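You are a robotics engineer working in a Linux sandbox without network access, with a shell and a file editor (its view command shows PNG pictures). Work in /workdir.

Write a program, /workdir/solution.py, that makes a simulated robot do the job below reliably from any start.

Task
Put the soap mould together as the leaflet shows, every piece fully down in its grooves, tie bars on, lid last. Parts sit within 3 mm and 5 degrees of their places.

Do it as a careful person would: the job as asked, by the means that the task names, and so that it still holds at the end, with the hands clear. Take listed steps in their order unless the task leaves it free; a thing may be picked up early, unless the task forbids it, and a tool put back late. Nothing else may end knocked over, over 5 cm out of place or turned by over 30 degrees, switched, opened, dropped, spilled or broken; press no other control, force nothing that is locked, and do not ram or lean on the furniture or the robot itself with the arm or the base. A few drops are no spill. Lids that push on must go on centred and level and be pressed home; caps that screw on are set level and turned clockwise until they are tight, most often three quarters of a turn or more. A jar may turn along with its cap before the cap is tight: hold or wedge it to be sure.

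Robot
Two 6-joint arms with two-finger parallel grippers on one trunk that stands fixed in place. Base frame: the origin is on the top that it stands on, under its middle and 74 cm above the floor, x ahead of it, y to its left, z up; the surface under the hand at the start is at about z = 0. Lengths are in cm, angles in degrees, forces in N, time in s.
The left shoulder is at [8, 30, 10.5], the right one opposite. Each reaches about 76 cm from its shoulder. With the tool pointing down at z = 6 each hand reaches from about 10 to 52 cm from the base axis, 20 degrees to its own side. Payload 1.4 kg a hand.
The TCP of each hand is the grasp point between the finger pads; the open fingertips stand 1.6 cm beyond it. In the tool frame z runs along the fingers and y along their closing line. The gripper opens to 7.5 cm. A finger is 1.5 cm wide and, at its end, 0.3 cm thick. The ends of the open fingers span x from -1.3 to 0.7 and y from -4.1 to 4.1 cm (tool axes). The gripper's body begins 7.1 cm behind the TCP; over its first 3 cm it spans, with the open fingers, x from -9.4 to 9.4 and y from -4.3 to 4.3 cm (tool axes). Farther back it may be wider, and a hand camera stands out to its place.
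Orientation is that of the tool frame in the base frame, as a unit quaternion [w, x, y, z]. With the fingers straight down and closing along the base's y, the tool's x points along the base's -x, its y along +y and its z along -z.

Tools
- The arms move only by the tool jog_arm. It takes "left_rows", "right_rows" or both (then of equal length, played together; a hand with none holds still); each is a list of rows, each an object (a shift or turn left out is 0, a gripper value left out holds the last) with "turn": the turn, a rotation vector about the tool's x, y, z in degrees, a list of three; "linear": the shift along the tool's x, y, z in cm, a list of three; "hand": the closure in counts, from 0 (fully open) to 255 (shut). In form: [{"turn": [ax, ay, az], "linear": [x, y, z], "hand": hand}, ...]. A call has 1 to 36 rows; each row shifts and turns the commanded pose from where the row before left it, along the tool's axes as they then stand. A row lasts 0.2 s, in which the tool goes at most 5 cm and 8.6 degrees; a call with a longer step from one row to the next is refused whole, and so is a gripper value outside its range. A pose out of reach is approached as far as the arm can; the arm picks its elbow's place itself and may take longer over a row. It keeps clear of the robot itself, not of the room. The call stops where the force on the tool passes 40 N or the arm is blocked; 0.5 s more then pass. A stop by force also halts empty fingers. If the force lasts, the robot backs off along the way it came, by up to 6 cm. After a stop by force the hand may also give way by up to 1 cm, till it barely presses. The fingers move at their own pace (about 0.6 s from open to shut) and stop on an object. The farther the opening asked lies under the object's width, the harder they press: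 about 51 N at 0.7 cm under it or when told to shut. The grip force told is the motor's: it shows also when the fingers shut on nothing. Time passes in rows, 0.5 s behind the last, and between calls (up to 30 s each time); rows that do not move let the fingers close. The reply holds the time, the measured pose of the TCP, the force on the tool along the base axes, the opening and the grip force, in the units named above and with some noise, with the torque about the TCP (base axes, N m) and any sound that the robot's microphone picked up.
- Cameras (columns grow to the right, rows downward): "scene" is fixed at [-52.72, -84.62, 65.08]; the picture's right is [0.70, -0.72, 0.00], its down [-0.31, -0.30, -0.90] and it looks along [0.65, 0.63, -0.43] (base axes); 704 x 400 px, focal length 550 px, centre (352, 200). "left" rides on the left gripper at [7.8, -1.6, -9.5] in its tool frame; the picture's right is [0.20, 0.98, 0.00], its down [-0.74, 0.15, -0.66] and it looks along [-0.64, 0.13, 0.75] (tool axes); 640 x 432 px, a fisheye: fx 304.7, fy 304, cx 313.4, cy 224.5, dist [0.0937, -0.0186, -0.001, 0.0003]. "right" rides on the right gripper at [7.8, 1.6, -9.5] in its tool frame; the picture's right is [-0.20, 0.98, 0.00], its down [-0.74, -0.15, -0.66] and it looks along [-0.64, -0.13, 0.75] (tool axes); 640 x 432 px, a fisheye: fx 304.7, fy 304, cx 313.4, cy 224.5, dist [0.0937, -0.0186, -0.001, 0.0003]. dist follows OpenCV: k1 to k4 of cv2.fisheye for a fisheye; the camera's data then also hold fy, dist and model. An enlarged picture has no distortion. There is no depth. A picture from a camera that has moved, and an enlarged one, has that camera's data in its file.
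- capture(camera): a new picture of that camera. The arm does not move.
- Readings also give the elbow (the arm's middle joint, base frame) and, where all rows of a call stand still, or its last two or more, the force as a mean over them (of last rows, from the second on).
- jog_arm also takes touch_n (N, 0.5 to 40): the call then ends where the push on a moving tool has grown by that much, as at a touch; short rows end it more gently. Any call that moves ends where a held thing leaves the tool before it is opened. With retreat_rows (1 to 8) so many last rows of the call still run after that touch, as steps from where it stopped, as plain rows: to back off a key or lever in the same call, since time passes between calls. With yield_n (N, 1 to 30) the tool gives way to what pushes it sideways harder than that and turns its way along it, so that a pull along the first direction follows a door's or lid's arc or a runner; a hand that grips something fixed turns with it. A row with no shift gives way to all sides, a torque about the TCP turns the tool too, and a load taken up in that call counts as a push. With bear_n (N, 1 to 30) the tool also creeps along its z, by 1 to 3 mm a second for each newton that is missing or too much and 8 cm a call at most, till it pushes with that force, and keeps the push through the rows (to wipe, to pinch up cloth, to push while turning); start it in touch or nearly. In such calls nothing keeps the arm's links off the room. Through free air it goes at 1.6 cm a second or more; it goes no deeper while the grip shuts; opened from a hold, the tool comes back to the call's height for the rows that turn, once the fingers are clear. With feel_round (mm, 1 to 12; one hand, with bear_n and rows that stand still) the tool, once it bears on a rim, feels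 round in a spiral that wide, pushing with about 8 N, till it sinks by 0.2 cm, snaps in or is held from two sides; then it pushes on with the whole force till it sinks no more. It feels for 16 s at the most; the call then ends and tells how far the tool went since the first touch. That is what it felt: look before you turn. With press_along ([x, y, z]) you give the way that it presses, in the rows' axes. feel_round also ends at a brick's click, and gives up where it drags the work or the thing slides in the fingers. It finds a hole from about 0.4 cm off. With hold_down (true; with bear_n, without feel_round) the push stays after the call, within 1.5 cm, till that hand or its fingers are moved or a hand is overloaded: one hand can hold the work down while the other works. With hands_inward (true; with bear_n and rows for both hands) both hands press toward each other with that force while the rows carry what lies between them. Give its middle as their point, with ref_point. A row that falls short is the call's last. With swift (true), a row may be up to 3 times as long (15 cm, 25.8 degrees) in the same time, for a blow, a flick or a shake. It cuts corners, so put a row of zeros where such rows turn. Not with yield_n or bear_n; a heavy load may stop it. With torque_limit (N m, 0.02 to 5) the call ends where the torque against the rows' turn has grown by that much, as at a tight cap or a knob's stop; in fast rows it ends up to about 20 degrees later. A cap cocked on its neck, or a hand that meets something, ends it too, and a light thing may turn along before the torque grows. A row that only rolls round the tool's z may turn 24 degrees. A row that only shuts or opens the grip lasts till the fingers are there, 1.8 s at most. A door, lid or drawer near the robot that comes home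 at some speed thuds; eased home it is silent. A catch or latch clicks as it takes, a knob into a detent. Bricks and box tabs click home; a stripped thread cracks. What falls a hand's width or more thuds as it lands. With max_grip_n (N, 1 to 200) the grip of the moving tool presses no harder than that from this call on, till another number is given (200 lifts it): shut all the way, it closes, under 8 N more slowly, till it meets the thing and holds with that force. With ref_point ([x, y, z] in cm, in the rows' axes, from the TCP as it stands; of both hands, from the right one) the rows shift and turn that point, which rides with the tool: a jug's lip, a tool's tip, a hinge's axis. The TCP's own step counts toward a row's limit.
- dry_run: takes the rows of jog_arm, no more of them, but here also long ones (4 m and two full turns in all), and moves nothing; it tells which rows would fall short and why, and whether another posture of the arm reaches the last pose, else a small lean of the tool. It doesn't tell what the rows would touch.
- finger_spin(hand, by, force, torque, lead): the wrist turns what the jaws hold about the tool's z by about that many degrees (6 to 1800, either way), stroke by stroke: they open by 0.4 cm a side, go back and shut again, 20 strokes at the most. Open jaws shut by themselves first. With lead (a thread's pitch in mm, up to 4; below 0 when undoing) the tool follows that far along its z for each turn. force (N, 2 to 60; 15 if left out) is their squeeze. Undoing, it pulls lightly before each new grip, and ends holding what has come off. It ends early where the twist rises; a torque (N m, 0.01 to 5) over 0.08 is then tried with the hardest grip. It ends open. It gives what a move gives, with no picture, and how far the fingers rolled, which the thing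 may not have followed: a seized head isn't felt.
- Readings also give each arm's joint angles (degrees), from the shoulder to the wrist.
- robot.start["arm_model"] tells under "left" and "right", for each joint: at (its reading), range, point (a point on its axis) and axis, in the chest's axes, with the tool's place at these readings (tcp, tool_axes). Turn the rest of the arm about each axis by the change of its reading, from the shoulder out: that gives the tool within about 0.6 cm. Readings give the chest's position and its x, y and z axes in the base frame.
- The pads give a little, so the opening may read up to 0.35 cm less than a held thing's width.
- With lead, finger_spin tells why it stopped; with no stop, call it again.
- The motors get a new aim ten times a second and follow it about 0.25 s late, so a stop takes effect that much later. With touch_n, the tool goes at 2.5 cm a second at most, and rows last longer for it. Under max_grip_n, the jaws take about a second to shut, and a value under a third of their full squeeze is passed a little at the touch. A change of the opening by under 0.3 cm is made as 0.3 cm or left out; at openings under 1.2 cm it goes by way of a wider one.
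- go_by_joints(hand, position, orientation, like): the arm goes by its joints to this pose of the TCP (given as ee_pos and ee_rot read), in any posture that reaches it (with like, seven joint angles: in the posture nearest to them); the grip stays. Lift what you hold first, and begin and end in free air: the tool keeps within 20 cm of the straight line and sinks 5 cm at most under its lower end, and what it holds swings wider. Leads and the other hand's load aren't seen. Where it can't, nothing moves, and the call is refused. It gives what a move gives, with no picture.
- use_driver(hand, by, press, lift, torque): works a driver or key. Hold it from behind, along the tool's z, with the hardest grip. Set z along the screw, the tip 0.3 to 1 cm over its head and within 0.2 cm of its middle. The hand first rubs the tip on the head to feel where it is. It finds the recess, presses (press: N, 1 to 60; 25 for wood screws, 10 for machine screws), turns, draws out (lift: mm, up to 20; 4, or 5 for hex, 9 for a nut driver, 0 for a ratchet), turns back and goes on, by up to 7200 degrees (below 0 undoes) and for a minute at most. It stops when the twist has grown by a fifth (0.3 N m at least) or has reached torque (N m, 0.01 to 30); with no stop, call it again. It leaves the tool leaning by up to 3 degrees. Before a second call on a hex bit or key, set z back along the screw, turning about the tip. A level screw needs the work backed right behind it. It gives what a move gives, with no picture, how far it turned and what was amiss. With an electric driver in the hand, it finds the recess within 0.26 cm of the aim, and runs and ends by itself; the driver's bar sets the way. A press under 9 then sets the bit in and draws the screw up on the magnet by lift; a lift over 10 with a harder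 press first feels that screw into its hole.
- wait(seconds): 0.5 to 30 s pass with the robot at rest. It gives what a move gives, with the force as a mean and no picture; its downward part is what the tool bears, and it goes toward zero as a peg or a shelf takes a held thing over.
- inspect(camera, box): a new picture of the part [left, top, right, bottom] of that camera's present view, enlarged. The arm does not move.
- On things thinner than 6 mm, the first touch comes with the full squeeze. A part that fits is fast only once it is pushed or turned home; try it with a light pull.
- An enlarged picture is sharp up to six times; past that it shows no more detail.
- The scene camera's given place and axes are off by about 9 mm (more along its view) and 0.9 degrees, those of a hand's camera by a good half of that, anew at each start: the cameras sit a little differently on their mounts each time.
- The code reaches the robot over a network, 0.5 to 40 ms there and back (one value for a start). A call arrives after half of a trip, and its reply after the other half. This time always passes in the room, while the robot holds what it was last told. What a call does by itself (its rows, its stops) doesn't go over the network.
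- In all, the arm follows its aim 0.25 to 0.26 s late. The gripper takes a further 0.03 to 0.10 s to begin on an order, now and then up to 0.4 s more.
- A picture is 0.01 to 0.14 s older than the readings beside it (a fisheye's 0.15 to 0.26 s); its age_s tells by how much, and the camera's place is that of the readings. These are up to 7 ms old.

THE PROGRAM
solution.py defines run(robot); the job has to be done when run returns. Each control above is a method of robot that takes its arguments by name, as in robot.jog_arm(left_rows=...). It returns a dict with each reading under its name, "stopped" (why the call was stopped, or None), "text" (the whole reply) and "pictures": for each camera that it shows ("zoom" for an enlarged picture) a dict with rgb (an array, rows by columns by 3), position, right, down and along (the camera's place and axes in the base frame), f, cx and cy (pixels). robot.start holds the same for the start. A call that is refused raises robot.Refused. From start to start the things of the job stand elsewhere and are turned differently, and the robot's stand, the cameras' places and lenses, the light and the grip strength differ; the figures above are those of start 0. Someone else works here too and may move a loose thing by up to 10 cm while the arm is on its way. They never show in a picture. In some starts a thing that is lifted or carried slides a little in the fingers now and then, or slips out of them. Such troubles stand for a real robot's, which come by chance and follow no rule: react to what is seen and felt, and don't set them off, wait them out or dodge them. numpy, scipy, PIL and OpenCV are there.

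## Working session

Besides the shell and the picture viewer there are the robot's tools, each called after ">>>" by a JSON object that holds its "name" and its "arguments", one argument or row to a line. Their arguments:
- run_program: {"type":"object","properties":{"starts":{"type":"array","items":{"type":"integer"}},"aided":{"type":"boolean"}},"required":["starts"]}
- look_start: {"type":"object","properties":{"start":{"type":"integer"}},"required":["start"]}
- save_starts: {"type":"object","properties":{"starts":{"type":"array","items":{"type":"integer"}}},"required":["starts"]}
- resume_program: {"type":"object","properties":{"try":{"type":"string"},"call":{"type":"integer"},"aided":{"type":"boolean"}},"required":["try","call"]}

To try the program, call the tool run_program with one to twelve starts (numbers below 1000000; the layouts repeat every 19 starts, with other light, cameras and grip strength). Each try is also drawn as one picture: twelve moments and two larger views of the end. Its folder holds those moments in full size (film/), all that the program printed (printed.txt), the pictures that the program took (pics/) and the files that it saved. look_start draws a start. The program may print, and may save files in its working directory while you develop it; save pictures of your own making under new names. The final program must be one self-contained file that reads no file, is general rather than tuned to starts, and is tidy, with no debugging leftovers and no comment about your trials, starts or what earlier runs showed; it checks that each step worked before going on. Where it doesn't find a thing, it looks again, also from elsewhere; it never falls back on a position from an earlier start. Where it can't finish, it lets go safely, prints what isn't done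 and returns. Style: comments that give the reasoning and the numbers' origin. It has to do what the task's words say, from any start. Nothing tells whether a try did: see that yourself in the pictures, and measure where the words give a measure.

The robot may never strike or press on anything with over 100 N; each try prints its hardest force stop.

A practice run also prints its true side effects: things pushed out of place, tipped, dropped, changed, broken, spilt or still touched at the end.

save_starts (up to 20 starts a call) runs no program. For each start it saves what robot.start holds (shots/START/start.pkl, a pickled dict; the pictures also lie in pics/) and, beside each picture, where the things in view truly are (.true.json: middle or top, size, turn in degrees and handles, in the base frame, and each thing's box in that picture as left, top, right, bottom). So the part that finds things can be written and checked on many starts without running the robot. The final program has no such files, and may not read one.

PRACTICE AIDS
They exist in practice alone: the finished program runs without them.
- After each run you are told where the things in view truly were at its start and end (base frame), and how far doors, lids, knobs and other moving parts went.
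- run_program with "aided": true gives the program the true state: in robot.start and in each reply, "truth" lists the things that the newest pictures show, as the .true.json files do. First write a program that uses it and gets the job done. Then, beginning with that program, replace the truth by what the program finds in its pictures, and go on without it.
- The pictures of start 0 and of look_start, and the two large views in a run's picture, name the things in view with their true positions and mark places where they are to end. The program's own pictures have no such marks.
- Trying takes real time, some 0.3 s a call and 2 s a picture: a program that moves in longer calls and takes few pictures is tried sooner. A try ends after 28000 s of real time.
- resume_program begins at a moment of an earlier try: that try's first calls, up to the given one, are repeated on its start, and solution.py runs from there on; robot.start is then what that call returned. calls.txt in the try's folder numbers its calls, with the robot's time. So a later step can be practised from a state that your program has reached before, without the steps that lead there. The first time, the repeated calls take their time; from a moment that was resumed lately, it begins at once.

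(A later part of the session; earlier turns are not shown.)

```bash
cd /workdir; cat src/e_hand.py
```

```text
# ---------------------------------------------------------------- the arms

JOINTS = [0, 1, 3, 4, 5, 6]  # of the seven readings the third never moves
BACKLASH = np.array([0.11, 0.035, 0.01, 0.01, 0.04, 0.035]) * DEG  # how far a moving link trails its reading
DEAD_BAND = 0.2 * DEG  # how far the first joint's link trails its command, at least
FIRST_JOINT, LAST_JOINT = np.eye(6)[[0, 5]]
# The first joint follows small steps; the others stick and then jump by half a degree. So a
# correction uses the first of these sets of joints that will do.
JOINT_SETS = np.array([[1, 0, 0, 0, 0, 0], [1, 0, 0, 0, 0, 1], [1, 1, 1, 1, 0, 0], [1, 1, 1, 1, 0, 1], [1, 1, 1, 1, 1, 1]])
FULL_OPENING = 7.5
FRICTION = 9.0  # N; in free air the force reads up to 7
OUT_OF_REACH = 'out of reach'  # the reply's words for a call that ended at a joint's limit
# Sizes of the arm's errors: the joints' zeros, their sag for each N m, the seat of the whole arm,
# and a slack of the tool that changes from move to move.
SLACK = spread(0.07, 0.07, 0.07, 0.17, 0.17, 0.17)
ARM_DOUBT = np.r_[np.full(6, 1.8 * DEG), np.array([0.1, 0.15, 0.15, 0.7, 0.7, 0.5]) * DEG,
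                  spread(0.7, 0.4, 0.4, 0.5, 0.9, 0.5), SLACK]
FINGERS, PALM = (finger_shape(-1), finger_shape(1)), palm_shape()
BODY = np.array([(x, y, -7.1) for x in np.linspace(-9.4, 9.4, 11) for y in np.linspace(-4.3, 4.3, 5)])


class Trouble(Exception):
    """A step did not come out as it should."""


class Jam(Trouble):
    """The hand or its load has met something that is in the way."""


class Slip(Trouble):
    """The held part has left the fingers."""

    def __init__(self, part):
        super().__init__(f'the {part.name} slipped out')
        self.part = part


def aimed(lean):
    """A tool that points down and leans ahead along x, with its camera behind it."""
    return turn(y=180 - lean)


def read_pose(position, quaternion):
    w, vector = quaternion[0], np.array(quaternion[1:], float)
    return pose(rot(2 * np.arctan2(np.linalg.norm(vector), w) * unit(vector)), position)


def row(start, end):
    step = to_twist(inv(start) @ end)
    return {'linear': step[:3].tolist(), 'turn': (step[3:] / DEG).tolist()}


def camera_pose(data):
    return pose(nearest_rotation(np.array([data['right'], data['down'], data['along']]).T), data['position'])


class Hand:
    """One arm. Its poses are true ones: the readings with the learned errors added."""

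    def __init__(self, world, robot, side):
        self.world, self.robot, self.side = world, robot, side
        model, chest = robot.start['arm_model'][side], np.array(robot.start['chest position'])
        self.home, self.points = np.array(model['at'])[JOINTS] * DEG, np.array(model['point'])[JOINTS] + chest
        self.axes, self.limits = unit(np.array(model['axis'])[JOINTS]), np.array(model['range'])[JOINTS].T * DEG
        self.home_tool = pose(nearest_rotation(np.array(model['tool_axes']).T), model['tcp'] + chest)
        self.foot = shift(*self.points[0])
        self.at = world.reserve(ARM_DOUBT)
        self.slack = slice(self.at.stop - 6, self.at.stop)

        self.reading = read_pose(robot.start[side + '_ee_pos'], robot.start[side + '_ee_rot'])
        self.command, self.joints = self.reading, self.home
        self.lead, self.trail = 0.0, np.eye(4)  # what the command has beyond the tool: in the first joint, and else
        self.held, self.width, self.gripped = None, 0.0, None  # a part, and its width and pose when it was taken
        self.camera = Thing(world, side + ' camera')
        self.camera.put(self, inv(self.reading) @ camera_pose(robot.start['pictures'][side]),
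                        spread(0.35, 0.35, 0.8, 0.5, 0.5, 0.5))
        self.fingers = [Thing(world, side + ' finger', shape, 'grip') for shape in FINGERS]
        self.palm = Thing(world, side + ' palm', PALM, 'grip')
        self.palm.put(self, np.eye(4), np.zeros(6))
        self.read(robot.start)

    # ---- geometry

    def chain(self, joints):
        """The tool's pose at these joint angles, and the joints' axes and points."""
        R, p, axes, points = np.eye(3), np.zeros(3), [], []
        for axis, point, angle in zip(self.axes, self.points, joints - self.home):
            axes.append(R @ axis)
            points.append(R @ point + p)
            R = R @ rot(axis * angle)
            p = points[-1] - R @ point
        return pose(R, p) @ self.home_tool, np.array(axes), np.array(points)

    def ranges(self, margin):
        return self.limits + np.array([[margin], [-margin]]) * DEG

    def loads(self, joints):
        """The torques of the arm's weight (N m), from rough masses of its links."""
        tool, axes, points = self.chain(joints)
        middles = np.array([points[0], points[1:3].mean(0), points[2:4].mean(0), points[3], points[4],
                            apply(tool, (-3.5, 0, -9))])
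        weights = np.array([0, 13, 10, 4.5, 4, 7])[:, None] * -UP / 100
        return np.array([np.cross(middles[j:] - points[j], weights[j:]).sum(0) @ axes[j] for j in range(6)])

    def inverse(self, goal, joints, limits):
        """Joint angles for a pose of the bare model, and by how much they miss it (cm; 3 degrees count as one)."""
        scale = np.array([1, 1, 1, 20, 20, 20])
        for _ in range(40):
            tool, axes, points = self.chain(joints)
            miss = scale * np.r_[goal[:3, 3] - tool[:3, 3], rotvec(goal[:3, :3] @ tool[:3, :3].T)]
            slope = scale[:, None] * np.c_[np.cross(axes, tool[:3, 3] - points), axes].T
            pinned = np.where(joints <= limits[0], miss @ slope < 0, (joints >= limits[1]) & (miss @ slope > 0))
            slope[:, pinned] = 0
            step = np.linalg.solve(slope.T @ slope + 0.1 * np.eye(6), miss @ slope)
            joints = np.clip(joints + step / max(1, np.abs(step).max() / 0.4), *limits)
            if np.abs(step).max() < 1e-4:
                break
        return joints, np.linalg.norm(miss)

    def errors(self):
        zeros, sag, seat, slack = self.world.state[self.at].reshape(4, 6)
        return zeros, sag, self.foot @ from_twist(seat) @ inv(self.foot), from_twist(slack)

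    def true_pose(self, joints):
        zeros, sag, seat, slack = self.errors()
        return seat @ self.chain(joints + zeros + sag * self.load)[0] @ slack

    @property
    def pose(self):
        return self.true_pose(self.joints)

    def slope(self):
        zeros, sag = self.errors()[:2]
        tool, axes, points = self.chain(self.joints + zeros + sag * self.load)
        by_joint = np.c_[np.cross(axes, tool[:3, 3] - points) @ tool[:3, :3], axes @ tool[:3, :3]].T
        slope = np.zeros((6, len(self.world.state)))
        slope[:, self.at] = np.c_[by_joint, by_joint * self.load, carry(inv(tool) @ self.foot), np.eye(6)]
        return slope

    def solve(self, goal, near=None, margin=0.7):
        """The joint readings that bring the tool to a true pose, and by how much they miss it."""
        zeros, sag, seat, slack = self.errors()
        if near is None:
            out = goal[:3, 3] - self.points[0]
            bearing = np.arctan2(out[1], out[0])
            near = np.r_[bearing, self.home[1:5], np.clip(wrap(bearing / DEG - heading(goal) + 180), -110, 110) * DEG]
        for _ in range(2):
            error = zeros + sag * self.loads(near)
            joints, miss = self.inverse(inv(seat) @ goal @ inv(slack), near + error, self.ranges(margin) + error)
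            near = joints - error
        return near, miss

    def reaches(self, *poses, margin=3.0):
        return all(self.solve(goal, margin=margin)[1] < 0.05 for goal in poses)

    def strain(self, goal):
        """How near the joints' limits a pose takes the arm: 0 in the middle of their ranges, over 1 at a limit."""
        joints, miss = self.solve(goal)
        return 100 * miss + np.power(2 * (joints - self.limits.mean(0)) / np.ptp(self.limits, axis=0), 4).sum()

    def clear(self, tool):
        """Whether the arm can come down into this pose without meeting itself. That is in question
        only near its own foot, and there the robot's dry run tells, for a pose 5 mm nearer still."""
        out = (tool[:3, 3] - self.points[0]) * (1, 1, 0)
        if np.linalg.norm(out) > 26:
            return True
        above, down = (self.solve(pose(p=z * UP - 0.5 * unit(out)) @ tool)[0] for z in (10, 0))
        path = [*np.linspace(self.joints, above, 5)[1:], down]
        poses = [self.command, *[self.chain(joints)[0] for joints in path]]
        text = self.robot.dry_run(**{self.side + '_rows': list(map(row, poses, poses[1:]))})['text']
        return not re.search(rf'fall short: row [\d, ]*{len(path)} ', text)

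    def room(self, tool, opening, apart=()):
        """The least distance of the hand in this pose from the table and from things."""
        fingers = [shape.points[::6] + (0, sign * opening / 2, 0) for sign, shape in zip((-1, 1), FINGERS)]
        points = apply(tool, np.vstack([BODY, *fingers]))
        return min(points[:, 2].min(), self.world.room(points, apart))

    # ---- readings

    def place(self, reading):
        """Takes in a new reading of the tool. The farther it has moved, the less of its slack is known."""
        distance, angle = gap(self.reading, reading)
        keep = np.exp(-0.005 - distance / 20 - angle / 40)
        self.world.loosen(self.slack, SLACK * np.sqrt(1 - keep ** 2), keep)
        self.reading, self.motors = reading, self.inverse(reading, self.motors, self.ranges(-60))[0]
        self.joints = np.clip(self.joints, self.motors - BACKLASH, self.motors + BACKLASH)
        self.load = self.loads(self.joints)

    def read(self, reply):
        self.motors = np.array(reply[self.side + '_joint angles'])[JOINTS] * DEG
        self.place(read_pose(reply[self.side + '_ee_pos'], reply[self.side + '_ee_rot']))
        self.opening, self.squeeze = reply[self.side + '_width'], reply[self.side + '_finger_force']
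        self.force = np.array(reply[self.side + '_wrist_force'])
        for sign, finger in zip((-1, 1), self.fingers):
            finger.put(self, shift(y=sign * self.opening / 2), spread(0.02, 0.02, 0.02, 0, 0, 0))

    def capture(self):
        data = self.robot.capture(camera=self.side)['pictures'][self.side]
        self.place(camera_pose(data) @ inv(self.camera.rest))
        return Picture(data)

    def enlarge(self, picture, spot, size):
        """An enlarged picture of size cm round a point, or None if the camera doesn't show that."""
        seen = apply(inv(self.camera.pose), spot)
        pixel = picture.project(seen)
        if seen[2] < 1 or not picture.shows(pixel, 15):
            return None
        half = np.clip(picture.f[0] * size / 2 / np.linalg.norm(seen), 50, 110)
        middle = np.clip(pixel, half, picture.size - half)
        box = [int(v) for v in np.r_[middle - half, middle + half]]
        return Picture(self.robot.inspect(camera=self.side, box=box)['pictures']['zoom'])

    def look(self, *spots, size=8.0, picture=None, least=0):
        """Improves the world from a new picture, and from enlarged ones round spots (thing, point).
        Returns the fit; things that are not where they were thought to be have no say in it.
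        With fewer edge points than least, nothing is changed."""
        pictures = [picture or self.capture()]
        traced = [thing for thing in self.world.known() if thing.paint != 'grip']
        fit = self.agree(pictures, traced)
        closer = [p for p in (self.enlarge(pictures[0], apply(spot[0].pose, spot[1]), size) for spot in spots) if p]
        if closer and fit.traced:
            fit.pictures = pictures + closer
            fit.refine((3.0, 1.8))
        if fit.support()[1] < least:
            fit.undo()
        else:
            fit.accept()
        return fit

    def agree(self, pictures, traced):
        """The fit of as many of these things as agree with the pictures."""
        while True:
            fit = Fit(self.world, self.camera, pictures, traced).explore()
            wrong = [thing for thing in traced if fit.belief(thing) < 0.3]
            if not wrong:
                return fit
            fit.undo()
            traced = [thing for thing in traced if thing not in wrong]

    # ---- motion

    def trim(self):
        """Learns what friction and sag now keep the tool from its command. This is for free air only."""
        here = self.chain(self.joints + self.lead * FIRST_JOINT)[0]
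        if gap(here, self.command)[0] > 2.5:  # too much for friction: the count of the rows has drifted
            self.command = here
        self.trail = inv(here) @ self.command

    def command_for(self, joints):
        return self.chain(joints + self.lead * FIRST_JOINT)[0] @ self.trail

    def play(self, path, opening=None, **options):
        """Moves through joint readings, a row each. Where the robot finds one out of reach, the
        rest of the way keeps some degrees farther from the joints' limits."""
        for margin in (2, 4, 6):
            commands = []
            for last, joints in zip([self.joints, *path], path):
                self.lead = np.clip(self.lead + 10 * (joints[0] - last[0]), -DEAD_BAND, DEAD_BAND)
                commands.append(self.command_for(joints))
            stopped = self.send(commands, opening, **options)
            if stopped != OUT_OF_REACH:
                return stopped
            done = np.linalg.norm(path - self.joints, axis=1).argmin() + 1
            path = np.clip(path[min(done, len(path) - 1):], *self.ranges(margin))

    def send(self, commands, opening=None, rest=1, **options):
        """Sends commanded poses as rows. Returns why the arm stopped early, or None."""
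        rows = []
        for command in commands:
            distance, angle = gap(self.command, command)
            count = int(max(distance / 4.8, angle / 8.3)) + 1  # a row's limits are 5 cm and 8.6 degrees
            for between in [blend(self.command, command, (k + 1) / count) for k in range(count)]:
                rows.append(row(self.command, between))
                self.command = between
        rows += [{} for _ in range(rest)]
        if opening is not None:
            rows[0]['hand'] = int(round(255 * (1 - opening / FULL_OPENING)))
        for first in range(0, len(rows), 36):
            reply = self.robot.jog_arm(**{self.side + '_rows': rows[first:first + 36]}, **options)
            self.read(reply)
            if reply['stopped']:
                self.command = self.reading
                return reply['stopped']
            if OUT_OF_REACH in reply['text']:
                self.command = self.command_for(self.joints)
                return OUT_OF_REACH

    def course(self, poses, pace, start=None):
        """Joint readings along straight lines through true poses, at pace cm a row."""
        path, last = [self.joints], self.pose if start is None else start
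        for goal in poses:
            distance, angle = gap(last, goal)
            count = int(max(distance / pace, angle / (2 * pace))) + 1
            for k in range(count):
                path.append(self.solve(blend(last, goal, (k + 1) / count), path[-1])[0])
            last = goal
        return path[1:]

    def line(self, *poses, pace=2.0, **options):
        return self.play(self.course(poses, pace), **options)

    def swing(self, goal, pace=3.0, **options):
        """Goes a long way: evenly in the joints, which keeps within their ranges, and between
        poses that point down with an even change of height and lean."""
        start, end = self.pose, self.solve(goal)[0]
        distance, angle = gap(start, goal)
        count = int(max(distance / pace, angle / (2 * pace), np.abs(end - self.joints).max() / DEG / 8)) + 1
        path = []
        for share in np.arange(1, count + 1) / count:
            joints = self.joints + share * (end - self.joints)
            if max(start[2, 2], goal[2, 2]) < -0.6:
                over = blend(inv(upright(start)) @ start, inv(upright(goal)) @ goal, share)
                joints = self.solve(upright(self.true_pose(joints)) @ over, joints)[0]
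            path.append(joints)
        return self.play(path, **options)

    def hop(self, joints, moved=JOINT_SETS[-1]):
        """Goes to these readings from 1 cm above, and with the last joint from one side. Friction
        then holds the joints back alike each time, and as it will when the tool is lowered."""
        above = self.solve(shift(z=1) @ self.true_pose(joints), joints)[0]
        detour = moved * ((above - joints) * [0, 1, 1, 1, 0, 0] - 1.2 * DEG * LAST_JOINT)
        return self.play([joints + share * detour for share in (1, 1, 0.5, 0)] if detour.any() else [joints])

    def steer(self, errors, tries=5):
        """Corrects the pose in free air till all of errors(pose of the tool) are under 1. If it meets
        something on the way down, it takes back what it had put down to friction, and says False."""
        trail = self.trail
        for _ in range(tries):
            now = errors(self.pose)
            if np.abs(now).max() < 1:
                break
            slope = np.array([errors(self.true_pose(self.joints + 1e-3 * e)) - now for e in np.eye(6)]).T / 1e-3
            for moved in JOINT_SETS:
                step = np.linalg.solve((slope * moved).T @ (slope * moved) + 100 * np.eye(6), -now @ slope * moved)
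                if np.abs(now + slope @ step).max() < 0.95:
                    break
            self.trim()
            self.hop(np.clip(self.joints + step, *self.limits), moved)
            if self.force[2] > FRICTION:
                self.trail = trail
                self.relax()
                return False
        self.trim()
        return True

    def relax(self):
        """Stops pushing against whatever the hand has met."""
        self.play([self.joints])

    def grip(self, opening, **options):
        self.send([], opening, rest=6, **options)
```

```bash
cd /workdir; cat src/g_seat.py
```

```text
# ---------------------------------------------------------------- putting a held part into its place
# The arm is too soft to slide a part that it presses on, and a blocked part must not be forced.
# So a part is lined up by eye just above its place and lowered lightly. If it doesn't sink, it
# is lifted and tried again a little aside. A slant lets one corner go in before the other.


def standoff(part, where):
    """The height of the highest corner of a part's underside."""
    return apply(where, part.shape.corners * (1, 1, 0))[:, 2].max()


class Seating:
    """Poses are the held part's in the frame of its seat, both turned so that x points away from
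    the camera: the part has a far end at +x and a near end at -x."""

    def __init__(self, job, hand, seat, half, attempt):
        self.job, self.hand, self.part, self.seat, self.attempt = job, hand, hand.held, seat, attempt
        self.flip = turn(z=180 * (self.part.local[0, 0] > 0))
        self.far, self.middle, self.near = np.outer([half, 0, -half], [1, 0, 0])
        self.in_view = True  # whether the pictures show enough of the part to tell a slip
        self.seen = None  # the command at the last look

    def now(self, tool=None):
        return inv(self.seat()) @ (self.hand.pose if tool is None else tool) @ self.part.local @ self.flip

    def at(self, end):
        return apply(self.now(), end)

    def tool(self, target):
        return self.seat() @ target @ self.flip @ inv(self.part.local)

    def slanted(self, end, x, z, slant, far_y=0.0, near_y=0.0):
        """The pose with this end moved by x and z, the far end sloping down, and the ends moved aside."""
        aside = shift(y=(far_y + near_y) / 2) @ turn(z=(far_y - near_y) / (2 * self.far[0]) / DEG)
        return aside @ shift(end[0] + x, 0, z) @ turn(y=slant) @ shift(-end[0])

    def move(self, *targets, pace):
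        self.job.go(self.hand, *map(self.tool, targets), pace=pace)

    def look(self, *ends):
        if self.seen is not self.hand.command:
            self.seen = self.hand.command
            self.job.look_at_mould(self.hand, *[(self.part, apply(self.flip, end)) for end in ends], slips=self.in_view)

    def arrive(self, height):
        """Brings the part high over its place, and makes sure that the mould is still there."""
        job, hand = self.job, self.hand
        for sought in (False, True, True):
            job.fly(hand, self.tool(height))
            if self.part is job.lid:
                job.watch(job.other(hand))
            if job.base in job.look_at_mould(hand, slips=True).traced or sought and job.base in hand.look().traced:
                return
            job.find_again(hand, job.base)
        raise Trouble('the mould does not stay in its place')

    def align(self, target, far_limits, near_limits, ends=()):
        """Corrects till a picture shows both ends within their limits of the target, or for a while."""
        def errors(tool):
            now = self.now(tool)
            off = apply(now, [self.far, self.near]) - apply(target, [self.far, self.near])
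            return np.r_[(off / [far_limits, near_limits]).ravel(), now[2, 1] / (1.3 * DEG)]
        free = self.hand.steer(lambda tool: errors(tool) / 1.5, 3)
        for _ in range(4 * free):
            self.look(*ends)
            done = np.abs(errors(self.hand.pose)).max() < 1
            free = self.hand.steer(errors)
            if done or not free:
                break
        if not free:
            raise Jam(f'the {self.part.name} met something before it was lined up')

    def hover(self, target):
        self.job.check(self.hand, self.hand.hop(self.hand.solve(self.tool(target), self.hand.joints)[0]))

    def sinks(self, end, rim, *steps, depth=0.5):
        """Lowers the part from where it is, and tells whether this end got so deep under the rim.
        Friction alone may hold it back by 7 mm, so an end that has begun to go in is led farther."""
        targets = [step @ self.now() for step in steps]
        for path in (targets, [shift(z=-0.5) @ targets[-1]]):
            self.move(*path, pace=0.4)
            if self.at(end)[2] < rim - 0.2:
                self.look()  # the readings don't show it if the part has turned in the fingers
            if not rim - depth < self.at(end)[2] < rim - 0.2:
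                break
        return self.at(end)[2] < rim - depth

    def down(self):
        """Lowers a part that has entered, in steps. It is led 3 mm too far, which the soft arm turns into a few newtons."""
        for wiggle in (0.0, 1.5, -1.5):
            height = self.now()[2, 3]
            for z in np.linspace(height, -0.3, int(max(height, 0) / 1.8) + 2)[1:]:
                self.move(shift(z=z) @ turn(y=wiggle), pace=0.5)
                if self.now()[2, 3] > z + 0.8:
                    break
            else:
                return
            self.move(shift(z=0.5) @ self.now(), pace=0.3)


def seat_side(seating):
    """The far corner goes into the groove short of its end. Sliding it up to that end brings the
    near corner over the groove, and the walls guide the lower edge as it comes level."""
    s, rim = seating, BASE_SIZE[2] - GROOVE_FLOOR
    s.arrive(s.slanted(s.far, -0.8, rim + 4, 4))
    for y in (0, 0.06, -0.06, 0, 0.12, -0.12, 0.18, -0.18):  # steps under the 1 mm of play
        above = s.slanted(s.far, -0.8, rim + 0.7, 4, y, y)
        s.hover(above)
        s.align(above, (0.4, 0.035, 0.3), (0.4, 0.15, 0.6))
        if s.sinks(s.far, rim, shift(z=-rim - 0.5)):
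            break
    else:
        return False
    for push in (0.3, 0.6, 0.9):
        s.move(s.slanted(s.far, push, 0.2, 4), s.slanted(s.far, push, 0.1, 1), s.slanted(s.far, 0.1, -0.2, 0), pace=0.3)
        s.look()
        if s.at(s.near)[2] < rim - 0.5:
            return True
        s.move(s.slanted(s.far, 0.0, 0.0, 4), pace=0.4)
    return False


def seat_plate(seating):
    """The far corner goes into its slot first. The loose far side then leans away by up to 5 mm,
    which leaves the near corner a wide way in, 3 mm short of its slot's bottom."""
    s, rim = seating, GROOVE_FLOOR + SIDE_SIZE[2] - BASE_SIZE[2]
    s.arrive(shift(z=rim + 3))
    # A corner that was too far back may have sunk beside the side, so a new attempt begins farther ahead.
    for x, y in ((0, 0), (0, 0.07), (-0.25, -0.07), (-0.25, 0.03), (-0.1, 0.14), (-0.1, -0.14), (-0.45, 0)):
        above = s.slanted(s.far, x - 0.2 + 0.2 * (s.attempt % 2), rim + 0.5, 10, y, y)
        s.hover(above)
        s.align(above, (0.13, 0.04, 0.25), (0.3, 0.1, 0.5), [s.far])
        if s.sinks(s.far, rim, shift(z=-1.1), shift(0.3 - x, 0, -1.65), depth=0.7):
            break
    else:
        return False
    s.in_view, far_y = False, y
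    for k, (x, y) in enumerate(((0, 0), (0, 0.07), (0.25, -0.07), (0.4, 0.02), (0.25, 0.14), (0.25, -0.14))):
        above = s.slanted(s.near, x + 0.25, rim + 0.5, 10, far_y, y)
        if k:
            s.hover(above)
        s.align(above, (1.0, 0.1, 0.7), (1.0, 0.04, 0.4))
        if s.at(s.far)[2] > rim - 0.3:
            break
        if s.sinks(s.near, rim, shift(z=-1.5)):
            s.move(s.slanted(s.near, 0.1, rim - 2.2, 0), pace=0.4)
            return True
    return False


def seat_tie(seating):
    """The pins' chamfers catch a hole from 2 mm off, so the bar goes onto both at once."""
    s, rim = seating, GROOVE_FLOOR + PIN_TOP - MOULD_TOP
    s.arrive(shift(z=rim + 3))
    for x, y in ((0, 0), (-0.2, 0), (0.2, 0), (0, 0.15), (0, -0.15), (-0.4, 0), (0.4, 0)):
        above = shift(x, y, rim + 0.5)
        s.hover(above)
        s.align(above, (0.1, 0.07, 0.3), (0.1, 0.07, 0.3))
        if s.sinks(s.middle, rim, shift(z=-1.6)):
            return True
    return False


def seat_lid(seating):
    """The tie bars leave the lid 3 mm at each end, and the mould leaves its plug 2 mm all round. So it
    is lined up over the bars, and once more between them. It may tip on its knob: every corner has to sink."""
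    s, limits = seating, (0.1, 0.07, 0.25)
    s.arrive(shift(z=TIE_SIZE[2] + 3))
    for x, y in ((0, 0), (0, 0), (0.12, 0), (-0.12, 0), (0, 0.12), (0, -0.12)):
        s.hover(shift(x, y, TIE_SIZE[2] + 0.6))
        for rim, over, under in ((TIE_SIZE[2], 0.6, 0.7), (PLUG_SIZE[2], 0.4, 0.7)):
            s.align(shift(x, y, rim + over), limits, limits)
            s.move(shift(z=rim - under - s.now()[2, 3]) @ s.now(), pace=0.3)
            s.look()
            if standoff(s.part, s.now()) > rim - 0.2:
                break
        else:
            return True
    return False
```

```bash
cd /workdir; cat src/j_job.py src/z_run.py; cat src/h_scene.py
```

```text
# ---------------------------------------------------------------- the job

# Here the sides point away from the left shoulder and the cross pieces away from the right one.
# Lowering a part then moves only joints that don't shift it across its groove.
BEST_PLACE = shift(27, 6) @ turn(z=-32)
POLE_RADIUS = 5.0  # the foot of the robot's trunk


class Job(Handling):
    # ---- the base

    def base_room(self, place):
        """The least distance of the base in this place from other things, the trunk and the arms' feet."""
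        outline = self.base.shape.points[::25] * [1, 1, 0]
        points = apply(place, np.vstack([outline + z * UP for z in (0.7, 2.0)]))
        feet = [(np.zeros(2), POLE_RADIUS), (self.left.points[0, :2], 9.0), (self.right.points[0, :2], 9.0)]
        return min(self.world.room(points, self.base.family()), LEAFLET_X + 4 - points[:, 0].max(),
                   *[np.linalg.norm(points[:, :2] - middle, axis=1).min() - radius for middle, radius in feet])

    def workable(self, place):
        plates = [place @ shift(x, 0, z) @ turn(z=90) @ turn(y=slant) @ plate_grasp(self.ends[0])
                  for x in (-PIN_X, PIN_X) for z, slant in ((BASE_SIZE[2], 0), (MOULD_TOP + 2, 10), (SKY, 0))]
        sides = [place @ shift(0, y, z) @ turn(y=4) @ SIDE_GRASP for y in (-GROOVE_Y, GROOVE_Y) for z in (0, SKY + 1)]
        return self.right.reaches(*plates) and self.left.reaches(*sides)

    def choose_way(self):
        """The stops on the way to the place nearest to the best one that the base can be slid to:
        straight or with a bend, and if possible 2 cm from everything, as the soft arm strays by about one."""
        def cost(place):
            distance, angle = gap(place, BEST_PLACE)
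            return distance + angle / 3

        def free(way, least):
            return all(self.base_room(blend(start, end, k / 8)) > least
                       for start, end in zip([now, *way], way) for k in range(1, 9))
        now = upright(self.base.pose)
        if cost(now) < 4 and self.workable(now):
            return [now]
        places = [shift(x, y) @ BEST_PLACE @ turn(z=angle) for x in np.arange(-6, 7, 1.5) for y in np.arange(-9, 7, 1.5)
                  for angle in range(-24, 45, 4)]
        for spare, place in product((2.0, 1.0, 0.3), sorted(places, key=cost)):
            if self.base_room(place) > spare + 0.5 and self.workable(place):
                bends = [[shift(x, y) @ blend(now, place, 0.5)] for x, y in product((0, -3, 3), (0, -2, 2)) if x or y]
                for bend in [[], *bends]:
                    if free([*bend, place], min(self.base_room(now), spare) - 0.3):
                        return [*bend, place]
        return [now]

    def bring_base(self):
        """Slides the base, held by a rim, to where both arms work well on it."""
        base = self.base
        for _ in range(5):
            if abs(wrap(heading(base.pose) - heading(BEST_PLACE))) > 90:  # both its ends are alike
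                base.put(None, base.pose @ HALF_TURN, spread(0.3, 0.3, 0.02, 0.1, 0.1, 1))
            way = self.choose_way()
            if within(base.pose, way[-1], 1.5, 4):
                break
            rim = (GROOVE_Y + (SIDE_SIZE[1] + PLAY) / 2 + BASE_SIZE[1] / 2) / 2
            holds = [(hand, shift(0, y, 3.2) @ flip @ aimed(0)) for hand in (self.left, self.right)
                     for y in (-rim, rim) for flip in (STILL, HALF_TURN)]

            def strain(hold):
                stops = base.pose, blend(base.pose, way[-1], 0.5), *way
                solved = [hold[0].solve(stop @ hold[1], margin=5) for stop in stops]
                return sum(1000 * miss for _, miss in solved) + max(abs(joints[5]) for joints, _ in solved)
            hand, grasp = min(holds, key=strain)
            if self.approach(hand, base, grasp, 3.2):
                self.drag(hand, way)
            else:
                self.find_again(hand, base)
            self.park(hand)
        if not self.workable(upright(base.pose)):
            raise Trouble('the base could not be brought within reach of both arms')

    def drag(self, hand, way):
        """Friction holds the soft arm back by centimetres, so its command is led by what it lags."""
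        base, lead = self.base, np.zeros(6)
        hand.grip(0)
        grasp = inv(base.pose) @ hand.pose
        for step in range(40 * (hand.opening > 1)):
            if within(base.pose, way[-1], 1, 2.5):
                break
            if way[1:] and within(base.pose, way[0], 2, 5):
                way = way[1:]
            distance, angle = gap(base.pose, way[0])
            wanted = hand.solve(blend(base.pose, way[0], 1 / max(distance / 1.5, angle / 4, 1)) @ grasp, hand.joints)[0]
            stopped = hand.send([hand.chain(joints + lead)[0] for joints in ((hand.joints + wanted) / 2, wanted)], rest=0)
            lead = 0.95 * (lead + 0.7 * (wanted - hand.joints))
            base.put(None, upright(hand.pose @ inv(grasp)), spread(0.5, 0.5, 0.03, 0.3, 0.3, 3))
            if stopped or hand.opening < 1:
                break
            if step % 3 == 2:
                hand.look()
                grasp = upright(inv(base.pose) @ hand.pose @ inv(grasp)) @ grasp
        hand.relax()
        hand.grip(3.2)
        self.go(hand, shift(z=8) @ hand.pose)
        base.loosen(spread(0.5, 0.5, 0, 0, 0, 3))
        if not hand.look().confirms(base):
            self.find_again(hand, base)

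    # ---- the pieces

    def across(self, x, z):
        """The seat of a cross piece: between the tops of the two sides as they now stand."""
        near, far = sorted((apply(side.pose, (x * np.sign(side.local[0, 0]), 0, SIDE_SIZE[2])) for side in self.sides),
                           key=lambda point: apply(inv(self.base.pose), point)[1])
        return shift(*(near + far)[:2] / 2, z) @ turn(z=np.arctan2(*(far - near)[1::-1]) / DEG)

    def sits(self, hand, part, place):
        """Whether a part that was let go has its place on the base. One picture may mistake a height
        for a distance, so where it says no, the hand looks from two more places."""
        left, here = inv(self.base.pose) @ part.pose, hand.pose
        for aside in (0, 5, -5):
            if aside:
                self.fly(hand, self.raised(hand, here @ shift(y=aside)))
            part.put(self.base, place, spread(0.15, 0.1, 0.05, 1, 0.3, 0.7))
            fit = self.look_at_mould(hand)
            self.reconsider(self.watcher or hand, fit.pictures[0], part, [left, shift(z=1) @ place],
                            spread(0.3, 0.15, 0.5, 1.5, 3, 1))
            distance, angle = gap(place, part.local)
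            if fit.confirms(part) and distance < 0.4 and angle < 3.5 and standoff(part, inv(place) @ part.local) < 0.25:
                return True
        return False

    def fit(self, hand, parts, take, spare, seat, half, enter):
        """Takes one of some alike parts, puts it in and makes sure that it sits right, or else does it again."""
        def on_base(part):
            if not part.known:
                return False
            middle = apply(inv(self.base.pose) @ part.pose, part.shape.middle)
            return (np.abs(middle[:2]) < np.divide(BASE_SIZE[:2], 2)).all()
        parts = [part for part in parts if part not in self.done]
        for attempt in range(5):
            try:
                if not hand.held:  # a part that lies wrongly on the mould is in the way of all others
                    take(hand, list(filter(on_base, parts)) or parts, spare)
                part, seating = hand.held, Seating(self, hand, seat, half, attempt)
                if not enter(seating):
                    raise Jam(f'the {part.name} would not go in')
                # A part that sticks is let go all the same: pulling it would bring the mould up with it.
                seating.down()
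            except Jam as jam:
                print('Trying again:', jam)
                self.rise(hand)
                if attempt:  # the slots are so alike that a mould moved by one of them looks unmoved
                    self.find_again(hand, self.base)
                continue
            except Slip as slip:
                print('Trying again:', slip)
                self.park(self.other(hand))
                self.find_again(hand, slip.part)
                continue
            place = inv(self.base.pose) @ seat() @ seating.flip
            self.release(hand, spare)
            if self.sits(hand, part, place):
                return self.done.add(part)
            print(f'Trying again: the {part.name} does not sit right')
        raise Trouble(f'the {parts[0].name} could not be put in')

    def fit_side(self):
        def groove():  # its slots have to face the middle
            return self.base.pose @ shift(0, -GROOVE_Y * np.sign(self.left.held.local[0, 0]), GROOVE_FLOOR)
        self.fit(self.left, self.sides, self.take_thin, 2.2, groove, SIDE_SIZE[0] / 2, seat_side)

    def fit_plate(self, plates, x):
        slot = partial(self.across, x, BASE_SIZE[2])
        self.fit(self.right, plates, self.take_thin, 1.8, slot, END_SIZE[0] / 2, seat_plate)

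    def tie_grasp(self, tie, x):
        """A grasp for a bar as it lies, or None. Far out the wrist has to roll towards the arm.
        Near its own foot it can't lean ahead, and then may not reach over the mould."""
        top = top_face(tie)

        def grasps(alongs, leans):
            return [top @ flip @ shift(along, 0, -0.6) @ turn(x=roll) @ shift(z=z) @ aimed(lean)
                    for roll in (0, 8, -8, 16, -16) for along in alongs for z in (1.2, 1.6)
                    for lean in leans for flip in (STILL, HALF_TURN)]
        grasp = self.best_grasp(self.right, tie, grasps((0, -1.5, 1.5, -3, 3), (20, 14, 28)), 1.6, self.tie_places(x))
        if grasp is None:
            grasp = self.best_grasp(self.right, tie, grasps((0, 2.5, -2.5, 4.5, -4.5), (10, 0, -8)), 1.6)
        return grasp

    def tie_places(self, x):
        return [self.across(x, MOULD_TOP) @ flip for flip in (STILL, HALF_TURN)]

    def take_tie(self, x, hand, ties, spare):
        """A bar that comes up on edge, or in a grasp that won't do, is laid on the rack and taken again."""
        for _ in range(3):
            self.take(hand, ties, lambda tie: self.tie_grasp(tie, x), spare)
            tie = hand.held
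            if not by_edges(tie) and self.delivers(hand, inv(tie.local), self.tie_places(x)):
                return
            # Let go 50 degrees over, a bar on edge is well past the 34 at which it balances.
            self.put_back(hand, 50 * by_edges(tie))
            ties = [tie]
        raise Trouble('the tie bar could not be taken flat')

    def fit_tie(self, x):
        self.seek(self.right, self.ties, [[self.outlook(self.right, -12)]])
        pins = partial(self.across, x, MOULD_TOP)
        self.fit(self.right, self.ties, partial(self.take_tie, x), 1.6, pins, GROOVE_Y, seat_tie)

    def fit_lid(self):
        # Held crosswise, the lid leaves the camera a view of both tie bars. The fingertips go down to 3 mm over it.
        grasps = [flip @ turn(z=angle) @ shift(z=3.45) @ aimed(lean) for lean in (15, 25)
                  for angle in (-70, -50, -30, -10, 10, 30, 50, 70) for flip in (STILL, HALF_TURN)]

        def seat():
            return self.base.pose @ shift(z=MOULD_TOP - PLUG_SIZE[2])

        def take(hand, lids, spare):
            places = [seat(), seat() @ HALF_TURN]
            self.take(hand, lids, lambda lid: self.best_grasp(hand, lid, grasps, spare, places), spare)
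        self.fit(self.left, [self.lid], take, 3.0, seat, LID_SIZE[0] / 2, seat_lid)

    def steps(self):
        """The leaflet's steps in their order, each with its name."""
        return [('finding the parts', self.survey), ('placing the base', self.bring_base),
                *[('side', self.fit_side)] * 2,
                ('clearing the left hand', partial(self.park, self.left)),
                *[('end board', partial(self.fit_plate, self.ends, x)) for x in (-END_X, END_X)],
                *[('divider', partial(self.fit_plate, self.dividers, k * SLOT_PITCH)) for k in range(-2, 3)],
                *[('tie bar', partial(self.fit_tie, x)) for x in (-PIN_X, PIN_X)],
                ('clearing the right hand', partial(self.park, self.right)),
                ('lid', self.fit_lid),
                *[(f'clearing the {hand.side} hand', partial(self.park, hand)) for hand in (self.left, self.right)]]

    def let_go(self, hand):
        """Puts down what the hand holds, and takes it out of the way."""
        hand.relax()
        if hand.held:
            self.put_back(hand, 0)
        hand.grip(min(hand.opening + 1, FULL_OPENING))
        self.park(hand)


def run(robot):
    job = Job(robot)
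    steps = job.steps()
    for k, (name, step) in enumerate(steps):
        try:
            step()
        except Exception as trouble:  # whatever the cause, the hands have to let go safely
            print(f'Stopped: {trouble}. Not done:', ', '.join(name for name, _ in steps[k:]))
            break
    else:
        print('The soap mould is put together.')
        return
    for hand in (job.left, job.right):
        try:
            job.let_go(hand)
        except Exception as trouble:
            print(f'The {hand.side} hand could not be cleared: {trouble}.')
# ---------------------------------------------------------------- the table and what is on it

SKY = 11.6  # the highest things, the pins, reach up to 10.6
LEAFLET_X = 49.0  # where the leaflet may begin
WALL_Y = 23.0  # the least distance from the stand's middle to the wall on its left
STILL, HALF_TURN, ON_EDGE = np.eye(4), turn(z=180), turn(x=90)
IN_HAND = spread(0.5, 0.05, 0.35, 0.4, 4, 0.4)  # the pads hold a part's faces, but it may slide along them
ON_EDGES = IN_HAND[[0, 2, 1, 3, 5, 4]]  # the same where they hold its top and bottom
ON_KNOB = spread(0.4, 0.4, 0.35, 4, 4, 5)  # a round knob squares nothing up


def by_edges(part):
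    """Whether a held part has its top and bottom between the pads."""
    return abs(part.local[1, 2]) > 0.7


class Scene:
    """The things, and how the hands move over them and look at them."""

    def __init__(self, robot):
        self.world = world = World()
        self.left, self.right = Hand(world, robot, 'left'), Hand(world, robot, 'right')
        for hand in (self.left, self.right):  # the fingers in view tell how the camera sits
            Fit(world, hand.camera, [Picture(robot.start['pictures'][hand.side])], hand.fingers).search().refine().accept()

        def parts(count, name, shape, paint):
            return [Thing(world, name, shape, paint) for _ in range(count)]
        self.base = Thing(world, 'base', base_shape(), 'beech')
        self.stand, self.rack = Thing(world, 'stand', stand_shape(), 'blue'), Thing(world, 'rack', rack_shape(), 'blue')
        self.lid = Thing(world, 'lid', lid_shape(), 'pine')
        self.sides = parts(2, 'side', side_shape(), 'pine')
        self.ends = parts(2, 'end board', plain(END_SIZE, 'beech', glare=0.7), 'beech')
        self.dividers = parts(5, 'divider', plain(DIVIDER_SIZE, 'white', bevel=0.06), 'white')
        self.ties = parts(2, 'tie bar', plain(TIE_SIZE, 'red', bevel=0.08), 'red')
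        # The holders' slots, measured like the parts; the pictures have to confirm what stands in them.
        for side, y, facing in zip(self.sides, STAND_Y, (HALF_TURN, STILL)):
            side.put(self.stand, shift(0, y, BOARD_TOP) @ facing, spread(0.3, 0.1, 0.02, 0.3, 0.1, 0.3))
        for plate, x in zip(self.dividers + self.ends, RACK_X):
            plate.put(self.rack, shift(x, RACK_Y, BOARD_TOP) @ turn(z=90), spread(0.1, 0.1, 0.02, 0.5, 0.1, 0.5))
        self.thin = self.sides + self.dividers + self.ends
        # Where each part can be put down. The rack's block is empty by the time that a tie bar is taken.
        self.homes = {part: (part.parent, part.rest) for part in self.thin}
        self.homes.update({tie: (self.rack, shift(0, RACK_Y, HOLDER_TOP)) for tie in self.ties})
        self.homes[self.lid] = self.stand, shift(0, -5.8, BOARD_TOP)
        self.handled, self.done, self.watcher, self.wall = set(), set(), None, None

    # ---- moving

    def other(self, hand):
        return self.right if hand is self.left else self.left

    def go(self, hand, *poses, **options):
        self.check(hand, hand.line(*poses, **options))

    def check(self, hand, stopped):
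        if hand.held and hand.opening < hand.width / 2:
            part, hand.held = hand.held, None
            part.put(None, upright(part.pose), np.zeros(6))
            raise Slip(part)
        if stopped:
            raise Jam(f'the {hand.side} arm was stopped ({stopped})')

    def off_wall(self, hand, tool):
        """Whether the fingers, the camera and the wrist, each about 5 cm round, keep 3 cm from the wall."""
        wrist = hand.chain(hand.solve(tool)[0])[2][4]
        return max(wrist[1], tool[1, 3], (tool @ hand.camera.local)[1, 3]) + 8 < self.wall

    def raised(self, hand, tool):
        """This pose, lifted till the hand and its load pass over everything."""
        lowest = min(tool[2, 3] - 1.8, apply(tool, BODY)[:, 2].min())
        if hand.held:
            corners = apply(tool @ hand.held.local, hand.held.shape.corners)
            lowest = min(lowest, corners[:, 2].min() - 1.0)  # it may sink in the grip
        return shift(z=max(SKY + 2 * (self.lid.parent is self.base) - lowest, 0)) @ tool

    def rise(self, hand, inward=0):
        """Beyond 39 cm from the arm's foot the wrist can't keep its lean while rising, unless it also comes inward."""
        out = (hand.pose[:3, 3] - hand.points[0]) * (1, 1, 0)
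        goal = pose(p=-np.clip(np.linalg.norm(out) - 39, 0, inward) * unit(out)) @ self.raised(hand, hand.pose)
        if goal[2, 3] > hand.pose[2, 3] + 0.5:
            self.go(hand, goal)

    def fly(self, hand, goal, opening=None):
        self.rise(hand)
        self.check(hand, hand.swing(self.raised(hand, goal), opening=opening))
        if hand.pose[2, 3] > goal[2, 3] + 1:
            self.go(hand, goal)
        hand.trim()

    def outlook(self, hand, bearing):
        """From here the camera sees the table from about 12 to 50 cm out."""
        return shift(*hand.points[0, :2]) @ turn(z=bearing) @ shift(17, 0, 20) @ aimed(15)

    def park(self, hand):
        self.watcher = None if hand is self.watcher else self.watcher
        self.fly(hand, self.outlook(hand, 20 if hand is self.left else -20), FULL_OPENING)

    def vantages(self, hand, spot, count):
        """So many poses within reach that show a spot well, from directions far apart. The picture
        is free of the fingers from 11 to 41 degrees over its middle."""
        out = np.asarray(spot)[:2] - hand.points[0, :2]
        poses = [shift(*hand.points[0, :2]) @ turn(z=np.arctan2(out[1], out[0]) / DEG + aside) @ shift(reach, 0, z)
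                 @ aimed(lean) @ turn(z=roll) for aside in range(-30, 31, 15) for reach in range(14, 47, 4)
                 for z, lean in ((16, 7), (18, 20)) for roll in (0, 45, -45, 90, -90)]
        cameras = np.array(poses) @ hand.camera.local
        sights = spot - cameras[:, :3, 3]
        right, down, ahead = np.einsum('ni,nij->jn', sights, cameras[:, :3, :3])
        costs = (np.square(np.arctan2(right, ahead) / (20 * DEG)) + np.square((np.arctan2(down, ahead) / DEG + 18) / 8)
                 + np.linalg.norm(sights, axis=1) / 8)
        chosen, apart = [], np.full(len(poses), 35.0)
        while len(chosen) < count and costs.min() < 7:
            k = np.argmin(np.where(costs < 7, costs - apart / 8, np.inf))
            costs[k] = np.inf
            if poses[k][0, 3] < LEAFLET_X and hand.reaches(poses[k]) and self.off_wall(hand, poses[k]):
                chosen.append(poses[k])
                apart = np.minimum(apart, np.linalg.norm(unit(sights) - unit(sights[k]), axis=1) / DEG)
        return chosen

    def watch(self, hand):
        """Posts a free hand beside the mould, where its camera sees all that the held lid hides from the other one."""
        if self.watcher is None:
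            self.fly(hand, self.base.pose @ shift(0, -19, 25) @ turn(z=90) @ aimed(42), 0)
            self.watcher = hand

    # ---- looking

    def seek(self, hand, things, rounds, last=None):
        """Looks from one round of poses after the other, till the pictures of a round show all the things."""
        for views in filter(None, rounds):
            pictures, marks = [], []
            for view in views:
                self.fly(hand, self.raised(hand, view), None if hand.held else FULL_OPENING)
                pictures += hand.look(least=150).pictures  # a corner of a thing is easily taken for another
                marks.append(hand.camera.mark())
            for picture, mark in zip(pictures, marks):
                picture.offset = inv(hand.camera.pose) @ mark.pose
            if all(thing.known or discover(hand, pictures, thing, *self.ways_to_lie(thing), self.falls(thing, last))
                   for thing in things):
                return True
        return False

    def ways_to_lie(self, thing):
        if thing in (self.base, self.stand, self.rack):
            return [STILL] if thing is self.base else [STILL, HALF_TURN], [(0, 0.02)]
        rests = [(0, 0.1), (BOARD_TOP, 0.1), (BOARD_TOP / 2, 0.8)] + [(HOLDER_TOP, 0.4)] * (thing in self.handled)
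        if thing in self.sides:  # its outline doesn't tell which way it faces; only its falls do
            return [], []
        return [STILL] if thing is self.lid else [STILL, ON_EDGE], rests

    def falls(self, thing, last):
        """The poses that a thing may have come to from its last one. A thin part may stand in its slot
        or on it, be caught in it by a corner or by an edge, or have fallen over."""
        if last is None or thing not in self.thin:
            return [] if last is None else [last]
        board, home = self.homes[thing]
        depth = HOLDER_TOP - BOARD_TOP
        tilt = depth / thing.shape.size[0] / DEG
        ways_in = [STILL, shift(z=depth), *[way for sign in (-1, 1) for way in (
            shift(z=depth / 2) @ turn(y=sign * tilt), shift(z=depth - 0.6) @ turn(x=sign * 18),
            shift(z=depth - 0.4) @ turn(x=sign * 36))]]
        return [last, *[board.pose @ home @ way for way in ways_in], *toppled(thing, upright(last))]

    def survey(self):
        left, right = self.left, self.right
        for hand, things, bearings in ((left, [self.base], (-50, -70, -30)),
                                       (left, [self.stand, self.lid], (20, 0, 35, -20)),
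                                       (right, [self.base], (55,)), (right, [self.rack], (0, 15, -15))):
            if not self.seek(hand, things, [[self.outlook(hand, bearing)] for bearing in bearings]):
                raise Trouble('not found: ' + ', '.join(thing.name for thing in things if not thing.known))
        self.wall = self.stand.pose[1, 3] + WALL_Y

    def find_again(self, hand, thing):
        """Seeks a thing from three sides of its last place, and then over all of the table that the hand overlooks."""
        if self.watcher:
            self.park(self.watcher)
        sign = 1 if hand is self.left else -1
        spots = [(x, sign * y, 0) for x, y in ((35, 40), (18, 37), (50, 36), (35, 52), (32, 15), (32, -5), (15, 12))]
        before, last = (thing.parent, thing.rest), None
        if thing.known:
            last = thing.pose
            spots.insert(0, apply(last, thing.shape.middle))
        for other in self.thin:  # what fell may have tipped its neighbours in their slots
            if thing in self.thin and other.parent in (self.stand, self.rack):
                other.loosen(spread(0.03, 0.05, 0, 3, 0, 0.3))
        thing.forget()
        if not self.seek(hand, [thing], (self.vantages(hand, spot, 3) for spot in spots), last):
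            thing.put(*before, np.zeros(6))  # good enough for letting go
            raise Trouble(f'the {thing.name} was not found')
        if thing in self.thin:
            board, home = self.homes[thing]
            off = inv(board.pose @ home) @ thing.pose
            if np.abs(off[1:3, 3]).max() < 0.4 and gap(STILL, off)[1] < 10:  # it is in its slot
                thing.put(board, inv(board.pose) @ thing.pose, spread(0.05, 0.05, 0.02, 0.5, 0.1, 0.3))

    def reconsider(self, hand, picture, part, guesses, doubt):
        """Moves a part to the best of some guesses, if that fits the picture clearly better than
        its present pose does. It is fitted by itself, as the many edges behind it would drown that."""
        world = self.world

        def attempt(guess):
            part.put(part.parent, guess, doubt)
            return Fit(world, hand.camera, [picture], [part]).search(tries=600).refine()

        def merit(fit):
            share, count = fit.support()
            fit.undo()
            return count * (share - 0.5)
        fit = Fit(world, hand.camera, [picture], [part]).refine((3.0, 1.8))
        share, count = fit.support()
        least = merit(fit) + 0.1 * count + 5
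        if share > 0.85:
            return
        before = part.rest, world.state.copy(), world.cover.copy()
        merits = [merit(attempt(guess)) for guess in guesses]
        if max(merits) > least:
            attempt(guesses[np.argmax(merits)]).accept()
        else:
            part.rest, world.state, world.cover = before

    def look_in_hand(self, hand, eye, picture):
        """A held part may have sunk and tipped between the pads. The eye is the hand that took the picture."""
        guesses = [pose(p=-drop * hand.pose[2, :3]) @ turn(y=tilt) @ hand.gripped
                   for drop in (0.2, 0.8, 1.4) for tilt in (0, -7, 7, -14, 14)]
        self.reconsider(eye, picture, hand.held, guesses, self.play_in_hand(hand.held))

    def play_in_hand(self, part):
        return ON_KNOB if part is self.lid else ON_EDGES if by_edges(part) else IN_HAND

    def look_at_mould(self, hand, *spots, slips=False):
        """Everything that the held part touches gives way a little, so each look starts with new doubt."""
        self.base.loosen(spread(0.05, 0.05, 0, 0, 0, 0.15))
        for side in self.sides:
            if side.parent is self.base:
                side.loosen(spread(0.03, 0.02, 0, 1, 0, 0.05))
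        if self.watcher:
            self.lid.loosen(ON_KNOB / 4)
            spots = [(self.lid, (x, 0, LID_SIZE[2])) for x in around(0, LID_SIZE[0])]
        eye = self.watcher or hand
        picture = eye.capture()
        if slips:
            self.look_in_hand(hand, eye, picture)
        fit = eye.look(*spots, size=5, picture=picture)
        if self.watcher:
            hand.look()
        return fit
```

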